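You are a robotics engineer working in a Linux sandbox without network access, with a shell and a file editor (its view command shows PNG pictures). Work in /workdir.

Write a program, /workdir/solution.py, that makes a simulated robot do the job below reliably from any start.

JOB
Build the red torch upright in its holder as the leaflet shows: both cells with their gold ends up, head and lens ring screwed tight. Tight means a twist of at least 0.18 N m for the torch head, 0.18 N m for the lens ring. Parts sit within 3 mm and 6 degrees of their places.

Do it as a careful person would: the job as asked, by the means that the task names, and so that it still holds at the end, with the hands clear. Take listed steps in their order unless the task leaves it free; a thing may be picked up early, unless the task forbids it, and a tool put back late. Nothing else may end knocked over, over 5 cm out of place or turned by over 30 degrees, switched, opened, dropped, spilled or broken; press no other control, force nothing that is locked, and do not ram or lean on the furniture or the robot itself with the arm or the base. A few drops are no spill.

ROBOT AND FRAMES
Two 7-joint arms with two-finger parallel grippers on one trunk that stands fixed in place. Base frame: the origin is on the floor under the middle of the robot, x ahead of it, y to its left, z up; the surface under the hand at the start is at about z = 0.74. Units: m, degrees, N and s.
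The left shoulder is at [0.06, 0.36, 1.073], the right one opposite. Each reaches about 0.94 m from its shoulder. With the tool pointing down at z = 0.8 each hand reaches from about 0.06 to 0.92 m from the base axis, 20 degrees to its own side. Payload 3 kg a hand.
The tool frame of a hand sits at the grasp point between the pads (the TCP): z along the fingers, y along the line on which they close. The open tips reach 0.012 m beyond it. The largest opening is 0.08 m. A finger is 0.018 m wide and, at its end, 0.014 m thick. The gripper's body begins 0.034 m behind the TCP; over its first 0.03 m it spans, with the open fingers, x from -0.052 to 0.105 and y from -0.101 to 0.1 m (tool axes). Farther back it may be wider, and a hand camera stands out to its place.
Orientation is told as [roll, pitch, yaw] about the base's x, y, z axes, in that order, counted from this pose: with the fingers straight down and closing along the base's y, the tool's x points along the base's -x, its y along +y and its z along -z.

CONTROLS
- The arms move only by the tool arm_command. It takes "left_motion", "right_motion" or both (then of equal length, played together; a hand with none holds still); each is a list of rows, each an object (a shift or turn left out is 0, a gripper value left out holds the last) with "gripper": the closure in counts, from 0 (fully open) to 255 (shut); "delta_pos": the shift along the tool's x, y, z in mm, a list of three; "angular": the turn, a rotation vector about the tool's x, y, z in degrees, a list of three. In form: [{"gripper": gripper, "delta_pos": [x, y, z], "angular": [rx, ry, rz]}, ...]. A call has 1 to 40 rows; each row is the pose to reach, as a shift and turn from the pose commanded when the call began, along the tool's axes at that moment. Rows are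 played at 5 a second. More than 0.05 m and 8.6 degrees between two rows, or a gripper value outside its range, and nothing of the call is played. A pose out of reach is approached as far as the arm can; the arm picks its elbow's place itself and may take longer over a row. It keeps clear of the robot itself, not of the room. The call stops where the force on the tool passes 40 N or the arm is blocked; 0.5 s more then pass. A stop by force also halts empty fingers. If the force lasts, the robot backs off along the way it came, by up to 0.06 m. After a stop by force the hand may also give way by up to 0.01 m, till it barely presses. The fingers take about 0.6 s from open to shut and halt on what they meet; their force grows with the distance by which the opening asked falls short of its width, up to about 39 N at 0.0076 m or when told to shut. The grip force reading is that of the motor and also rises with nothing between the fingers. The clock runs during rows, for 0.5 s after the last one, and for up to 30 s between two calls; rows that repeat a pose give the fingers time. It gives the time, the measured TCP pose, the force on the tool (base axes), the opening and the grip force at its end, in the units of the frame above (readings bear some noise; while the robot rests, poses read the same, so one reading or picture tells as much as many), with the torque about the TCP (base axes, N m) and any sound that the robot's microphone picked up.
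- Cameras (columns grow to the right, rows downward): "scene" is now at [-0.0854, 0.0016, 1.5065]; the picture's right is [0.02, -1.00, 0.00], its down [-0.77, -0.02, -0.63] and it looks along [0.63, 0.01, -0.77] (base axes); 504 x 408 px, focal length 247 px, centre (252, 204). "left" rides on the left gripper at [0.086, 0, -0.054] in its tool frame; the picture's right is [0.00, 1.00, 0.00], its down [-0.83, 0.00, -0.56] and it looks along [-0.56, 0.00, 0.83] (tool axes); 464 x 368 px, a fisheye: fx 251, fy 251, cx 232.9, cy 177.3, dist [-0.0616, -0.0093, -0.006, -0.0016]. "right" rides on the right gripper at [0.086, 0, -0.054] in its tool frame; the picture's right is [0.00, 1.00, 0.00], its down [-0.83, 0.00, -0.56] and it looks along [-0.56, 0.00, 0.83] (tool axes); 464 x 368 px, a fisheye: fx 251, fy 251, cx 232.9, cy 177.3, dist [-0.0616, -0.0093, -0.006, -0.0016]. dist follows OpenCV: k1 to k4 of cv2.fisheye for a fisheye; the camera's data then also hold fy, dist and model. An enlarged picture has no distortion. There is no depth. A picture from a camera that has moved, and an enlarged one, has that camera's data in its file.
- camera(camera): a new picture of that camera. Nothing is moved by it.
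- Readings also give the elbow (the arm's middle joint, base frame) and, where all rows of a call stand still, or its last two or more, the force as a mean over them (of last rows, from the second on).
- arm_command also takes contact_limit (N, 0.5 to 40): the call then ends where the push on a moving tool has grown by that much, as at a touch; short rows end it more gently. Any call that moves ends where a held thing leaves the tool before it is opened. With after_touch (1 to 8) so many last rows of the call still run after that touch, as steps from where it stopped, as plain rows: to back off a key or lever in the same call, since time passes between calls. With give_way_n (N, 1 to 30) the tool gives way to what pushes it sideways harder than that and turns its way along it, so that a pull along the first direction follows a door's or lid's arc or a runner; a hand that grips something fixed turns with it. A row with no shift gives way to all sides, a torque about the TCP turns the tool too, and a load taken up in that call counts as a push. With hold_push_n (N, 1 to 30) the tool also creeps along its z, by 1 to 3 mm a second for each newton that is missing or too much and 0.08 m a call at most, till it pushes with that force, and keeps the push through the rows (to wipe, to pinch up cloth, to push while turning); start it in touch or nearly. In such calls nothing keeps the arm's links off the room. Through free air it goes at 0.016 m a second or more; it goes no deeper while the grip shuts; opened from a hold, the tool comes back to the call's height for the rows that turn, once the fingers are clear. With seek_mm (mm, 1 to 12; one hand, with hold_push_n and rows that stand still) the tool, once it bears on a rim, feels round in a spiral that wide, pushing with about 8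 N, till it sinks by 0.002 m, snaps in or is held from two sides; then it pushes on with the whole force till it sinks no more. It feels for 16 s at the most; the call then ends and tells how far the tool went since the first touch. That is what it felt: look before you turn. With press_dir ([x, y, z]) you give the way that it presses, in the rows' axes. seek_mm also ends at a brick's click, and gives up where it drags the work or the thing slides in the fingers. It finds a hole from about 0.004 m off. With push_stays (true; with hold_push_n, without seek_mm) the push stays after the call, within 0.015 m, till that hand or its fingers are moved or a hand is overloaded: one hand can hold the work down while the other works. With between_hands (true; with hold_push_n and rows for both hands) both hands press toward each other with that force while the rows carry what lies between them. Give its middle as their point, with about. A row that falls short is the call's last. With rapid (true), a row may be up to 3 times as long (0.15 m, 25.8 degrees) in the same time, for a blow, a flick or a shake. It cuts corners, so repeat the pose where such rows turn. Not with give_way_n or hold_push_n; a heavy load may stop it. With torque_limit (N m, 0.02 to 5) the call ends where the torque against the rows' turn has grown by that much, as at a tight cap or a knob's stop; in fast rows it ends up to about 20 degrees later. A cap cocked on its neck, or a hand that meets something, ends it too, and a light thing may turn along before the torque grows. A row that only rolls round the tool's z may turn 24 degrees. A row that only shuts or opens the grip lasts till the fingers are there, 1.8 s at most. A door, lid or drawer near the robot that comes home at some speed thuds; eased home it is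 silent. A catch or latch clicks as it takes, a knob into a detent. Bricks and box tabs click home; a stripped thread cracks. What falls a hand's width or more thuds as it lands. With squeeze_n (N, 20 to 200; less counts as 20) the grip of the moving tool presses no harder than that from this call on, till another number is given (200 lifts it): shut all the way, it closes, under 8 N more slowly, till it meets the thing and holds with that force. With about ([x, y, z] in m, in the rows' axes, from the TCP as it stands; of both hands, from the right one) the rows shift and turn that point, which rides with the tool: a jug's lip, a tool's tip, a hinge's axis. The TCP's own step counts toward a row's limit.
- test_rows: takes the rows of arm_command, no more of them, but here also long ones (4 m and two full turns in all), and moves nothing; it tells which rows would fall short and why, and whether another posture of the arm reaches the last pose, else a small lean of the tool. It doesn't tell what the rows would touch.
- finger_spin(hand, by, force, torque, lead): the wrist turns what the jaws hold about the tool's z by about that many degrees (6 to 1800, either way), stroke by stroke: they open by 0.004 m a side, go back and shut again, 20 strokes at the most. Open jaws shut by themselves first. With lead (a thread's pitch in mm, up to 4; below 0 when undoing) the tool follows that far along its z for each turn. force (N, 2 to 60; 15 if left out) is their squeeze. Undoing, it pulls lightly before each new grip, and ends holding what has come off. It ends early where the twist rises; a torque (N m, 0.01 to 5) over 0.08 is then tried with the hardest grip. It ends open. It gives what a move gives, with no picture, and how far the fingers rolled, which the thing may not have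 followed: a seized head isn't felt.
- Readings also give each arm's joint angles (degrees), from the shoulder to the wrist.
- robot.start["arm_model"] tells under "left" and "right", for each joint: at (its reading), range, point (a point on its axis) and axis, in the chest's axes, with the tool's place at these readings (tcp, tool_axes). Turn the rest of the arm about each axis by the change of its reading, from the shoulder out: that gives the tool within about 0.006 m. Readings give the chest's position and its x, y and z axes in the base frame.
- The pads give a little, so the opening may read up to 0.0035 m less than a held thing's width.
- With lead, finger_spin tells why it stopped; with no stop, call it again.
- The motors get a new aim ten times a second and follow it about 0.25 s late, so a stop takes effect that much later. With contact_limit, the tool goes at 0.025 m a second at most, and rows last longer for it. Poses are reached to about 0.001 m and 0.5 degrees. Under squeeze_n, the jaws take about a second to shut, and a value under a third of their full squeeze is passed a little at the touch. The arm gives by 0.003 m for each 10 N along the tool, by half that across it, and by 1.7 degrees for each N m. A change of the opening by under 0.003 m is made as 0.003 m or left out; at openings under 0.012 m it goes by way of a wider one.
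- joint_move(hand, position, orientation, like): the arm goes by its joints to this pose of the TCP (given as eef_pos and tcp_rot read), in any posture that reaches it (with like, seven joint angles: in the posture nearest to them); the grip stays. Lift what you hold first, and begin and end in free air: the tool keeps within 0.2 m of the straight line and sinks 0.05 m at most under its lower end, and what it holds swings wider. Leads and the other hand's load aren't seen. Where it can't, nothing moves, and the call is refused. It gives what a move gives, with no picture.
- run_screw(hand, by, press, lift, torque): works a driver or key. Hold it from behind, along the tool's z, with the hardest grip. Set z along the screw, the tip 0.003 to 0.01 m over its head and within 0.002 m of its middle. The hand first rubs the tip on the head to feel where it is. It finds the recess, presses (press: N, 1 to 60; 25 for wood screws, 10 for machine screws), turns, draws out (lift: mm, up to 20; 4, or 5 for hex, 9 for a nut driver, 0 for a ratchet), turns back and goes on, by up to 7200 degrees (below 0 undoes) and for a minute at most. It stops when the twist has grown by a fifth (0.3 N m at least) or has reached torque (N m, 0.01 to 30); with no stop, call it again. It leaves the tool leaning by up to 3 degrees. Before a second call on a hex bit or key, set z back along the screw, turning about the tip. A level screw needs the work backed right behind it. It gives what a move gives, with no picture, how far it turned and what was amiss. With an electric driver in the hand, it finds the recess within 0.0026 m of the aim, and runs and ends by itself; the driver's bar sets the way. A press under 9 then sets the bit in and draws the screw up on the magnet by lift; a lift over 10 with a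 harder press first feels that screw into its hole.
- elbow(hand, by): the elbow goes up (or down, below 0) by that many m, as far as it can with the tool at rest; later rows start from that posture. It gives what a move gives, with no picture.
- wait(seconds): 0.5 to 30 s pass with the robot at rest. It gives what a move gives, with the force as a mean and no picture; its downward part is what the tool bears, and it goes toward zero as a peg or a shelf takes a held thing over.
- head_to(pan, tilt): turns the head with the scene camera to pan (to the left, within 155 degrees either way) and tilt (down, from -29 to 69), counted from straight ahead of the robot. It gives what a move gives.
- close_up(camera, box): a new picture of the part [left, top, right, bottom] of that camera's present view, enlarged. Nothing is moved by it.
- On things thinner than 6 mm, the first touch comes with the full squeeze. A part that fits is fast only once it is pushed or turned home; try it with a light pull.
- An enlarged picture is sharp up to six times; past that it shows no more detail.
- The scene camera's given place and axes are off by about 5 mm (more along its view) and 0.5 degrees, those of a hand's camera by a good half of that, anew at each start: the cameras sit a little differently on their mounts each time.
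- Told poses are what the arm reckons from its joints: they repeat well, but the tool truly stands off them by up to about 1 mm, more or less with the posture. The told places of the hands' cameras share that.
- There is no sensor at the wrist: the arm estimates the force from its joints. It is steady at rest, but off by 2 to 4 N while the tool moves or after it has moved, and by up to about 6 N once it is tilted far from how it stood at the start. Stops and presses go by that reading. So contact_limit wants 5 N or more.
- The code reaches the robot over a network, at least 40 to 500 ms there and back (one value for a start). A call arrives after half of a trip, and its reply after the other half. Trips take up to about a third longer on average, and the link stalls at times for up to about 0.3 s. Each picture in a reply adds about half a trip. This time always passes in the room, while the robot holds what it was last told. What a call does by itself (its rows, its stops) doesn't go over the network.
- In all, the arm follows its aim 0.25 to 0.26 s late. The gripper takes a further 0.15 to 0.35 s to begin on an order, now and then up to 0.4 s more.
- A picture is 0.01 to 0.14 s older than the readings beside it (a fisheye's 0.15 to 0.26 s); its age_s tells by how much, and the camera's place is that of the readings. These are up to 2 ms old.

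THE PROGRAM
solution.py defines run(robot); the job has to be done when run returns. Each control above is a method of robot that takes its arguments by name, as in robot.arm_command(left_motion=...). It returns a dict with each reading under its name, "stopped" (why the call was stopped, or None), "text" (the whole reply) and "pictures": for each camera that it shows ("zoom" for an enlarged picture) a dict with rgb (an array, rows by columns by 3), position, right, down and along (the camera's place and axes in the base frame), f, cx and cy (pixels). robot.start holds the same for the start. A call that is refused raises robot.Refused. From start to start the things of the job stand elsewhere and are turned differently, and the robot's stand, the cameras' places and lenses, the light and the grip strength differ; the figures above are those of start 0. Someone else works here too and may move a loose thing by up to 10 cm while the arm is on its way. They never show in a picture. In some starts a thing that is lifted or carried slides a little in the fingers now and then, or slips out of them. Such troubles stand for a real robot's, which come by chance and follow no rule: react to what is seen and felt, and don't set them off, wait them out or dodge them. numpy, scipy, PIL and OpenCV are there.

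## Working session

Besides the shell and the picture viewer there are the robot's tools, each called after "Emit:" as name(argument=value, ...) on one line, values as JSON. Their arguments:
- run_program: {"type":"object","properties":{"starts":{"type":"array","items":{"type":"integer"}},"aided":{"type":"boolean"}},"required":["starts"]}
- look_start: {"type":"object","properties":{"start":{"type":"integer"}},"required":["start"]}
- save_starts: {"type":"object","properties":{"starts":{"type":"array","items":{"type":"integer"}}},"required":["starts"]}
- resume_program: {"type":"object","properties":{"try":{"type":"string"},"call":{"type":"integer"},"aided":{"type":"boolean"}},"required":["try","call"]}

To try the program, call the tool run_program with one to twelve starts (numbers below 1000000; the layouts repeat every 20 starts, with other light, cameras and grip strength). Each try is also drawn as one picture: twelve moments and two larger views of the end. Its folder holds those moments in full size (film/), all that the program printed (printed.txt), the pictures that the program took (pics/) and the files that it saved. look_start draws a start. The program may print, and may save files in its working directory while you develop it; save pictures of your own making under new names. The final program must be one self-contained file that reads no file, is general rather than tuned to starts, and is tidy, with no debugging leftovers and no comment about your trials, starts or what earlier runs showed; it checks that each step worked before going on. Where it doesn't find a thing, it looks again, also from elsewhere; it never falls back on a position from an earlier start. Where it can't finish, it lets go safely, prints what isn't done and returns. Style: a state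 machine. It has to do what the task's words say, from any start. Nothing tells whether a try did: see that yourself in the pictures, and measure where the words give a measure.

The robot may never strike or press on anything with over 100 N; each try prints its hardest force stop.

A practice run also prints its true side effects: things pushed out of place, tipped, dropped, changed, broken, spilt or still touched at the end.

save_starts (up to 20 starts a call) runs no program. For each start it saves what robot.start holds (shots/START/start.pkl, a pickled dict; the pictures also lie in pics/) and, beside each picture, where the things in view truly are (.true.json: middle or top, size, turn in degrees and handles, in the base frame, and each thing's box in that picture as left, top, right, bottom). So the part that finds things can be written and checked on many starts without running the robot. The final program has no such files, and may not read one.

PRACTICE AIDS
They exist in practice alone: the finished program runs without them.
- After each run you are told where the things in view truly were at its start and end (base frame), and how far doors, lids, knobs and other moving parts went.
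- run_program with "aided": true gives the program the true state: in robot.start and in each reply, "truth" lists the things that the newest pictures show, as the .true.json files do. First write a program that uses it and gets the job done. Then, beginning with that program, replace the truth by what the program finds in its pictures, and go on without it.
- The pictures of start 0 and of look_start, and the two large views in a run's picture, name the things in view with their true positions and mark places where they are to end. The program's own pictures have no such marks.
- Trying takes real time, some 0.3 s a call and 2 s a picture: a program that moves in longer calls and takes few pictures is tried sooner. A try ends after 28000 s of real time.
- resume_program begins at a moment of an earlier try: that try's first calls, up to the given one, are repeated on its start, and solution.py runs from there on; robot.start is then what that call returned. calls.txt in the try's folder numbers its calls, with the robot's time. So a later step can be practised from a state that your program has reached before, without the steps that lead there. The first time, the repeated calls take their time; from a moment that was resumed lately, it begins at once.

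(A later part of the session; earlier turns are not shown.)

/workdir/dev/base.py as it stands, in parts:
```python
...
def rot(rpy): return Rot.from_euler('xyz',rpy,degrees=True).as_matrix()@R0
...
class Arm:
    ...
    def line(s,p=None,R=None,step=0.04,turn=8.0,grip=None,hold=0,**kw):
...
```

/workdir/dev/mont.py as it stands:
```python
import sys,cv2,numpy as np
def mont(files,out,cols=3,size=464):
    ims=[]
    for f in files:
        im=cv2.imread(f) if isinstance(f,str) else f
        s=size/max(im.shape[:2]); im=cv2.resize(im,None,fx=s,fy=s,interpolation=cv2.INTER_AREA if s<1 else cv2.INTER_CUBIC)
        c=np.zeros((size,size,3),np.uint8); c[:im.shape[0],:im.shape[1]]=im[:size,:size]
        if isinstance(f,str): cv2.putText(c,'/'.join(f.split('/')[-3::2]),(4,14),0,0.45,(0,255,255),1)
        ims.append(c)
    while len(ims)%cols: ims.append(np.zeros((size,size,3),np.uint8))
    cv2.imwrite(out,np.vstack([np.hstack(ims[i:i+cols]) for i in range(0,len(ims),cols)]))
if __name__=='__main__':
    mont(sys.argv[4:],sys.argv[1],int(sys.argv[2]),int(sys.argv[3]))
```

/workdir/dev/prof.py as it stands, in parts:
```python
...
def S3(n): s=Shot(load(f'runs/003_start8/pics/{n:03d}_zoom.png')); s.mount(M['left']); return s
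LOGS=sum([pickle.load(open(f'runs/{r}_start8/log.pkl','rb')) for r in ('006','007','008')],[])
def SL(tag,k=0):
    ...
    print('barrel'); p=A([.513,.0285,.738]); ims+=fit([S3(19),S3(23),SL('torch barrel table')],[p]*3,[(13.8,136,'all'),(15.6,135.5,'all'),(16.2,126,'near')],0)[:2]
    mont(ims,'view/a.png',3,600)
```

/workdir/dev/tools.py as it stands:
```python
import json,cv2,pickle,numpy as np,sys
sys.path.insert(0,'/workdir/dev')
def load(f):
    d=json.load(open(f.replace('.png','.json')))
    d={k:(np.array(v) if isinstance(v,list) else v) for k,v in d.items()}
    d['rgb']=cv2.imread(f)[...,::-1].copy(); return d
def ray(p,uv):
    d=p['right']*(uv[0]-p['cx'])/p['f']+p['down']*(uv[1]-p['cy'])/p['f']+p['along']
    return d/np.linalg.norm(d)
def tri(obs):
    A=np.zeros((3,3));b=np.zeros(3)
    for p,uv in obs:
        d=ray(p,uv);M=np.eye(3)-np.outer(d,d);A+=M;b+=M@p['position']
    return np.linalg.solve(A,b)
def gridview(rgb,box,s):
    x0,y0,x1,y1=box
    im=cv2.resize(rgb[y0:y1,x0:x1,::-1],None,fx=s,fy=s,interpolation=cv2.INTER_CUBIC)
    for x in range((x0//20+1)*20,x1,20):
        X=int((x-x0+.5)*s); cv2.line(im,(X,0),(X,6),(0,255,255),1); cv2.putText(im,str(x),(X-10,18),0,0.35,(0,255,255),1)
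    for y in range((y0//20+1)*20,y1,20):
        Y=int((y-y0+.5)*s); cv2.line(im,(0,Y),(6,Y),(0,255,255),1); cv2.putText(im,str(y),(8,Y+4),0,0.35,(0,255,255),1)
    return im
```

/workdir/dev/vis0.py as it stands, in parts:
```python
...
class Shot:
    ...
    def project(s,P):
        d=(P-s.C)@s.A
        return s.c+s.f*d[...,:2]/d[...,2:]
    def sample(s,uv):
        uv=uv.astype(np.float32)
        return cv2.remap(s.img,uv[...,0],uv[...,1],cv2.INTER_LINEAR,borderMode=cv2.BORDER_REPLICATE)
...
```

Emit:
run_program(starts=[9], aided=true)

```text
start 9: the program ran to its end; ended at 286 s after 126 calls; force stops 3, the hardest at 61 N; side effects: none; picture: runs/009_start9/film.png
truly, at the start (base frame, m): torch barrel middle [0.469, -0.119, 0.808], turned -177.0 degrees; round cell middle [0.443, -0.063, 0.765], turned 25.0 degrees; round cell middle [0.558, 0.013, 0.765], turned -31.0 degrees; lamp insert middle [0.682, 0.033, 0.75], turned 158.0 degrees; mirror cup middle [0.586, -0.232, 0.758], turned -169.0 degrees; torch head middle [0.6, 0.097, 0.765], turned -175.0 degrees; lens ring middle [0.56, -0.319, 0.749], turned -117.0 degrees; lantern globe middle [0.49, -0.425, 0.782], turned -90.0 degrees; diffuser middle [0.48, -0.53, 0.775], turned -90.0 degrees; lantern hood middle [0.64, -0.46, 0.763], turned -90.0 degrees; leaflet middle [0.842, -0.021, 0.873], turned -89.0 degrees; thumb nut middle [0.45, -0.62, 0.748], turned -90.0 degrees; lantern base middle [0.58, -0.65, 0.815], turned -90.0 degrees; thumb nut middle [0.45, -0.68, 0.748], turned -90.0 degrees
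truly, at the end (base frame, m): torch barrel middle [0.469, -0.12, 0.808], turned -178.0 degrees; round cell middle [0.443, -0.063, 0.765], turned 25.0 degrees; round cell middle [0.558, 0.013, 0.765], turned -31.0 degrees; lamp insert middle [0.684, 0.032, 0.75], turned 166.0 degrees; mirror cup middle [0.586, -0.233, 0.758], turned -165.0 degrees; torch head middle [0.601, 0.096, 0.765], turned -169.0 degrees; lens ring middle [0.562, -0.319, 0.749], turned -124.0 degrees; lantern globe middle [0.49, -0.425, 0.782], turned -90.0 degrees; lantern hood middle [0.64, -0.46, 0.763], turned -90.0 degrees; diffuser middle [0.48, -0.53, 0.775], turned -90.0 degrees; lantern base middle [0.58, -0.65, 0.815], turned -90.0 degrees; thumb nut middle [0.45, -0.62, 0.748], turned -90.0 degrees
{'torch barrel': [0.469, -0.119, 0.808], 'round cell': [0.443, -0.063, 0.765], 'round cell2': [0.558, 0.013, 0.765], 'lamp insert': [0.682, 0.033, 0.75], 'mirror cup': [0.586, -0.232, 0.758], 'torch head': [0.6, 0.097, 0.765], 'lens ring': [0.56, -0.319, 0.749], 'lantern globe': [0.49, -0.425, 0.782], 'diffuser': [0.48, -0.53, 0.775], 'lantern hood': [0.64, -0.46, 0.763], 'leaflet': [0.842, -0.021, 0.873], 'thumb nut': [0.45, -0.62, 0.748], 'lantern base': [0.58, -0.65, 0.815], 'thumb nut2': [0.45, -0.68, 0.748]}
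28.4 torch barrel left p[0.5028, 0.1025, 1.0605] r[0.3, -70.0, -90.3] F[3.0, -0.2, 2.5] T[0.23, 0.08, -0.04] gap 0.0799 gf 0.1 
71.7 round cell left p[0.5019, 0.0285, 1.0597] r[1.1, -69.9, -90.7] F[2.4, -0.4, 1.9] T[0.16, -0.02, 0.02] gap 0.0799 gf 0.1 
       stops so far: 2, the hardest at 61 N
119.4 lamp insert left p[0.5008, 0.001, 1.0598] r[-0.2, -70.0, -89.7] F[2.8, 0.3, 1.8] T[0.0, -0.04, 0.05] gap 0.0799 gf 0.1 
       stops so far: 3, the hardest at 61 N
165.6 torch head left p[0.5013, 0.0231, 1.0588] r[0.0, -69.9, -89.8] F[1.7, -0.5, 1.9] T[0.11, -0.01, 0.13] gap 0.0799 gf 0.1 
       stops so far: 3, the hardest at 61 N
215.7 mirror cup left p[0.5008, 0.0166, 1.0601] r[-1.1, -69.9, -88.7] F[2.1, -0.3, 2.7] T[0.11, -0.12, 0.06] gap 0.0799 gf 0.0 
       stops so far: 3, the hardest at 61 N
266.9 lens ring left p[0.5006, -0.004, 1.0604] r[-0.1, -69.7, -89.8] F[0.6, 0.4, 2.1] T[0.07, -0.06, 0.2] gap 0.0799 gf 0.1 
       stops so far: 3, the hardest at 61 N
253.5  right p[0.5003, -0.1199, 1.02] r[90.3, -0.1, -0.3] F[-0.9, 1.6, 3.5] T[-0.61, 0.01, -0.67] gap 0.0551 gf 30.9 
       stops so far: 3, the hardest at 61 N
[-29.4, -32.8, 22.0, 136.4, 12.0, 75.0, -14.2] [-0.7, 7.2, 5.6, 140.9, 94.1, 86.9, -58.3] [-0.018, 0.2811, 1.3799] [0.1812, -0.3529, 1.376]
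```

```bash
cd /workdir; python3 - <<'EOF'
import sys; sys.path.insert(0,'dev')
from tools import *
from vis0 import *
from mont import mont
import glob
L=pickle.load(open(sorted(glob.glob('runs/*start9'))[-1]+'/log.pkl','rb'))
ims=[];bot=[]
for z in L:
    if 'bottom' in z['tag']: bot.append(z['rgb'][...,::-1]); continue
    s=Shot(z);big='barrel' in z['tag'];res=.0002 if big else .0001
    o=z['Ap']+z['AR'][:,2]*z['g'];up=-z['AR'][:,2];t=z['AR'][:,0]
    X,Z=np.meshgrid(np.arange(-.032,.032,.0001),np.arange(.145 if big else .058,-.008,-res))
    im=np.clip(s.sample(s.project(o+X[...,None]*t+Z[...,None]*up))*1.25,0,255).astype(np.uint8)[...,::-1].copy()
    for v in range(-30,31,5): x=int((v/1000+.032)/.0001); cv2.line(im,(x,im.shape[0]-8),(x,im.shape[0]),(0,255,255)); cv2.putText(im,str(v),(x-8,im.shape[0]-10),0,.35,(0,255,255))
    for v in range(0,140,10 if big else 5): y=int((Z[0,0]-v/1000)/res); cv2.line(im,(0,y),(30,y),(0,255,255)); cv2.putText(im,str(v),(2,y-2),0,.35,(0,255,255))
    ims.append(cv2.copyMakeBorder(im,0,770-im.shape[0],0,0,0)[:,:640])
while len(ims)<6: ims.append(ims[0]*0)
top=np.vstack([np.hstack(ims[:3]),np.hstack(ims[3:6])[:665]])
b=np.hstack([cv2.resize(x,(320,320)) for x in bot]); b=cv2.copyMakeBorder(b,0,0,0,1920-b.shape[1],0)
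cv2.imwrite('view/a.png',np.vstack([top,b]))
EOF
```

```text
(no output)
```

View /workdir/view/a.png

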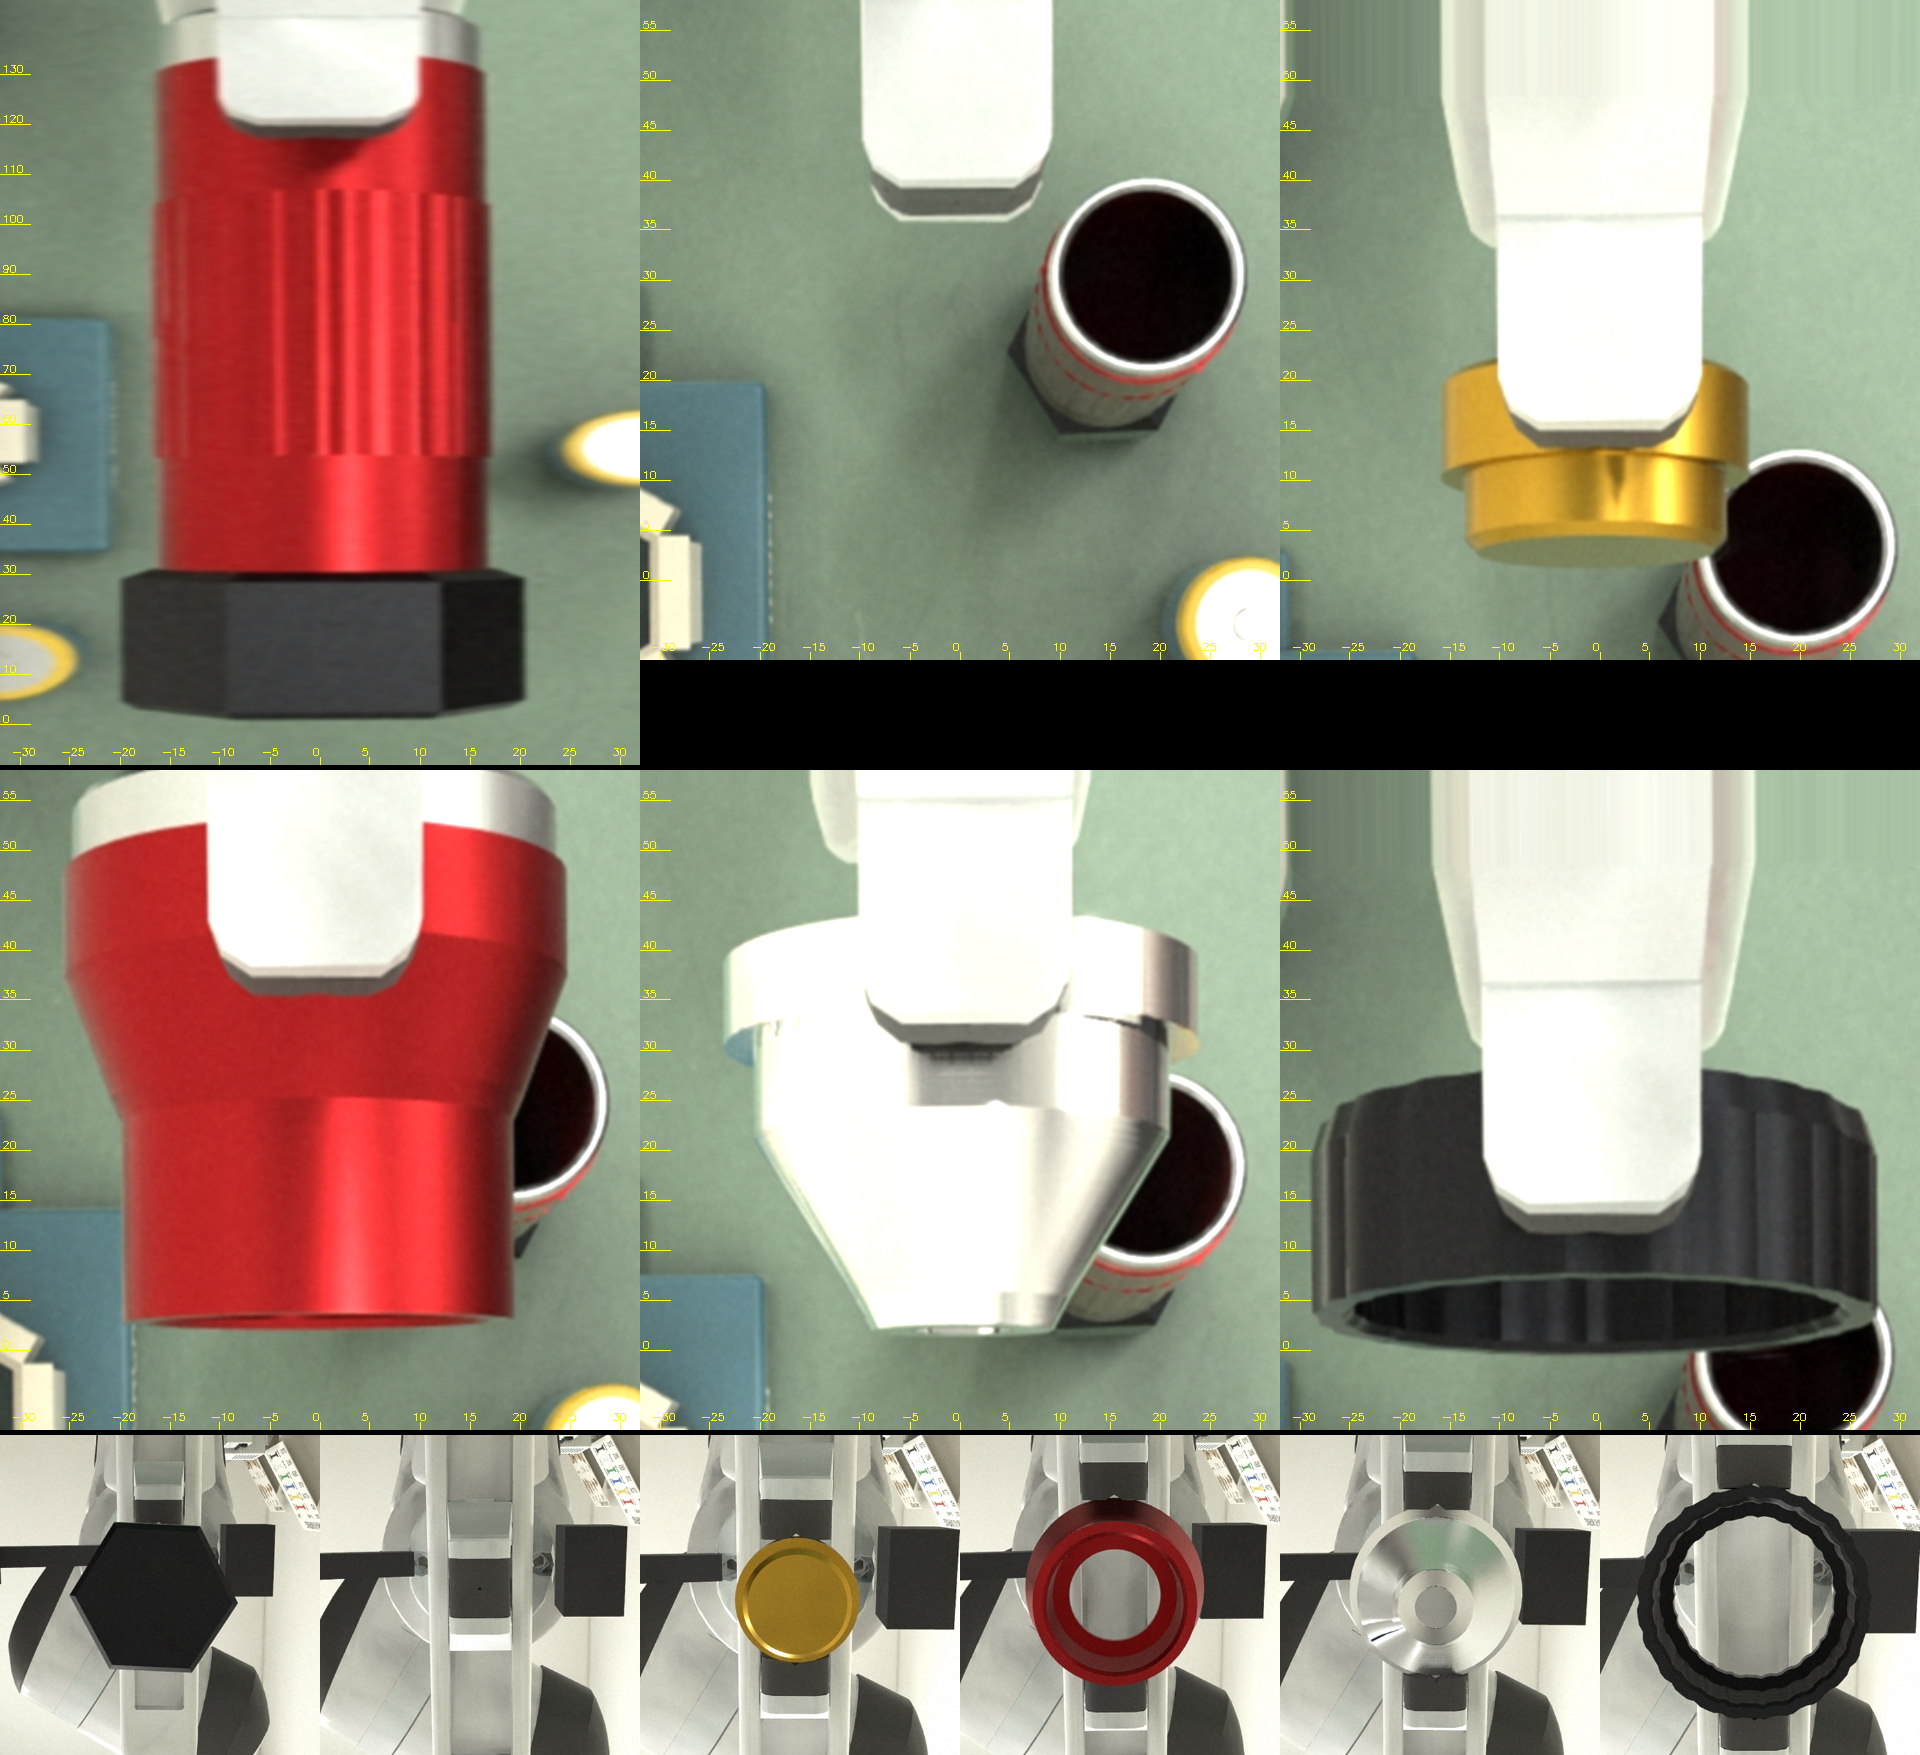

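```bash
cd /workdir; ls -l --time-style=full-iso runs/009_start9/ runs/009_start9/pics | awk '{print $7,$9}' | grep -v json | head -30
```

```text
 
 
00:00:00.000000000 calls.txt
16:40:50.863684987 film
00:00:00.000000000 film.png
16:40:09.895683028 log.pkl
16:38:52.062970575 pics
16:38:52.067679308 printed.txt
16:27:51.696153953 solution.py
 
 
 
00:00:00.000000000 000_left.png
00:00:00.000000000 000_right.png
00:00:00.000000000 000_scene.png
00:00:00.000000000 014_zoom.png
00:00:00.000000000 018_zoom.png
00:00:00.000000000 042_zoom.png
00:00:00.000000000 046_zoom.png
00:00:00.000000000 071_zoom.png
00:00:00.000000000 075_zoom.png
00:00:00.000000000 097_zoom.png
00:00:00.000000000 101_zoom.png
00:00:00.000000000 123_zoom.png
00:00:00.000000000 126_zoom.png
00:00:00.000000000 148_zoom.png
00:00:00.000000000 151_zoom.png
```

```bash
cd /workdir && ls -R . | head -80 && cat dev/base.py && cat dev/exp1.py
```

```text
.:
dev
pics
runs
shots
solution.py
start0
view

./dev:
base.py
cal0.py
exp1.py
mont.py
prof.py
tools.py
vis0.py

./pics:

./runs:
002_start8
003_start8
004_start0
005_start8
006_start8
007_start8
008_start8
009_start9

./runs/002_start8:
calls.txt
film
film.png
pics
printed.txt
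solution.py

./runs/002_start8/film:
00_0s.png
01_0s.png
02_0s.png
03_5s.png
04_5s.png
05_5s.png
06_5s.png
07_5s.png
08_5s.png
09_5s.png
10_5s.png
11_5s.png

./runs/002_start8/pics:
000_left.json
000_left.png
000_right.json
000_right.png
000_scene.json
000_scene.png
001_zoom.json
001_zoom.png
003_left.json
003_left.png
004_zoom.json
004_zoom.png

./runs/003_start8:
calls.txt
film
film.png
pics
printed.txt
solution.py

./runs/003_start8/film:
00_0s.png
01_5s.png
02_12s.png
03_17s.png
import numpy as np, pickle, cv2, time
from scipy.spatial.transform import Rotation as Rot
R0=np.diag([-1.,1,-1])
def rot(rpy): return Rot.from_euler('xyz',rpy,degrees=True).as_matrix()@R0
def rpy(R): return Rot.from_matrix(R@R0.T).as_euler('xyz',degrees=True)
def Rz(a): return Rot.from_euler('z',a,degrees=True).as_matrix()
CAM=np.array([0.086,0,-0.054])
def project(pic,P):
    d=np.atleast_2d(P)-pic['position']
    x,y,z=d@pic['right'],d@pic['down'],d@pic['along']
    if pic.get('model')=='fisheye':
        r=np.hypot(x,y)+1e-12; th=np.arctan2(r,z); k=pic['dist']
        td=th*(1+k[0]*th**2+k[1]*th**4+k[2]*th**6+k[3]*th**8)
        return np.c_[pic['cx']+pic['f']*td*x/r,pic['cy']+pic['fy']*td*y/r]
    return np.c_[pic['cx']+pic['f']*x/z,pic['cy']+pic['f']*y/z]
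LOG=[]
class Arm:
    def __init__(s,robot,hand):
        s.robot,s.hand=robot,hand; s.r=robot.start
        pic=robot.start['pictures'].get(hand) or robot.camera(camera=hand)['pictures'][hand]
        s.lens={k:pic[k] for k in ('f','fy','cx','cy','dist','model')}
        s.cp=s.R.T@(pic['position']-s.p); s.cR=s.R.T@np.c_[pic['right'],pic['down'],pic['along']]
    @property
    def p(s): return np.array(s.r[s.hand+'_eef_pos'])
    @property
    def R(s): return rot(s.r[s.hand+'_tcp_rot'])
    @property
    def F(s): return np.array(s.r[s.hand+'_ft_force'])
    def say(s,tag=''):
        h=s.hand;r=s.r
        print(f"{r['time']:.1f} {tag} {h} p{r[h+'_eef_pos']} r{r[h+'_tcp_rot']} F{r[h+'_ft_force']} T{r[h+'_ft_torque']} gap {r[h+'_finger_gap']} gf {r[h+'_grasp_force']} ")
        ex=[l for l in r['text'].split('\n') if not l.startswith(('left_','right_','chest','head pan','time:','left joints','right joints'))]
        if ex: print('      ',' | '.join(ex)[:330])
    def rows(s,rows,**kw):
        s.r=s.robot.arm_command(**{s.hand+'_motion':rows},**kw); return s.r
    def line(s,p=None,R=None,step=0.04,turn=8.0,grip=None,hold=0,**kw):
        p=s.p if p is None else np.array(p,float); R=s.R if R is None else R
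        while True:
            d=s.R.T@(p-s.p); w=Rot.from_matrix(s.R.T@R).as_rotvec(degrees=True)
            n=max(1,int(np.ceil(max(np.linalg.norm(d)/step,np.linalg.norm(w)/turn))))
            m=min(n,40-hold)
            rows=[{'delta_pos':list(d*1000*i/n),'angular':list(w*i/n)} for i in range(1,m+1)]
            if grip is not None:
                for r in rows: r['gripper']=grip
            s.rows(rows+[rows[-1]]*hold,**kw)
            if m==n or s.r['stopped']: return s.r
    def grip(s,gap,**kw):
        return s.rows([{'gripper':int(round(255*(1-gap/0.08)))}],**kw)
    def cam(s):
        A=s.R@s.cR
        return dict(s.lens,position=s.p+s.R@s.cp,right=A[:,0],down=A[:,1],along=A[:,2])
    def zoom(s,P,rad,tag=''):
        pic=s.cam(); c=project(pic,P)[0]; h=pic['f']*rad/np.linalg.norm(np.array(P)-pic['position'])
        r=s.robot.close_up(camera=s.hand,box=[int(max(0,c[0]-h)),int(max(0,c[1]-h)),int(min(464,c[0]+h)),int(min(368,c[1]+h))])
        z=dict(r['pictures']['zoom'],tag=tag,hand=s.hand,p=s.p,R=s.R,P=np.array(P),truth=r.get('truth'))
        LOG.append(z); return z
def dump(name='log.pkl'): pickle.dump(LOG,open(name,'wb'))
def truths(r):
    T={}
    for t in r['truth']:
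        n=t['name']
        T[n+'2' if n in T else n]=t
    return T
def run(robot):
    L=Arm(robot,'left');Rr=Arm(robot,'right')
    H=np.array([0.680,-0.0705])
    def T(): return truths(robot.camera(camera='scene'))
    def tell(n): 
        t=T().get(n); print('   TRUE',n,t and (t['centre'],t['yaw'],t['tilt'],t['foot_top_z']))
    def inhand(A,tag,rad,dz):
        A.zoom(A.p+[0,0,-dz],rad,tag)
    def pick(A,n,z,yaw,w,rad=0.04,dz=0.015,top=1.0):
      for k in range(3):
        A.line([A.p[0],A.p[1],1.06]);A.zoom([0.65,-0.05,0.75],0.3);P=(truths(A.r).get(n) or T()[n])['centre'];A.line([P[0],P[1],1.06],rot([0,0,yaw]),grip=int(255*(1-min(.08,w+0.025)/.08)))
        A.line([P[0],P[1],z+0.06]);A.zoom(P,rad,n+' table')
        A.line([P[0],P[1],z],step=0.02);A.say('down')
        A.grip(0,squeeze_n=30);A.say('grip '+n)
        A.line([P[0],P[1],z+0.02],step=0.01)
        A.line([P[0],P[1],top]);A.say('lifted');inhand(A,n+' hand',rad,dz)
        if A.r[A.hand+'_finger_gap']>w-.005 and not A.r['stopped']: return
        A.grip(0.08);tell(n)
    def put(A,n,z0,z1,yaw,w,rad=0.05,dz=0.03):
        A.line([*H,A.p[2]],rot([0,0,yaw]));A.line([*H,z0]);A.line([*H,z0]);inhand(A,n+' above',rad,dz)
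        A.line([*H,z1],step=0.005,contact_limit=8);A.say('put '+n);inhand(A,n+' in',rad,dz);tell(n)
    def leave(A,n,w,z):
        A.grip(w+0.012);A.line([*H,A.p[2]+0.04],step=0.02);A.zoom([*H,z],0.04,n+' done');tell(n)
    def spin(A,n,**kw):
        A.r=robot.finger_spin(hand=A.hand,**kw);A.say('spin');tell(n)
```

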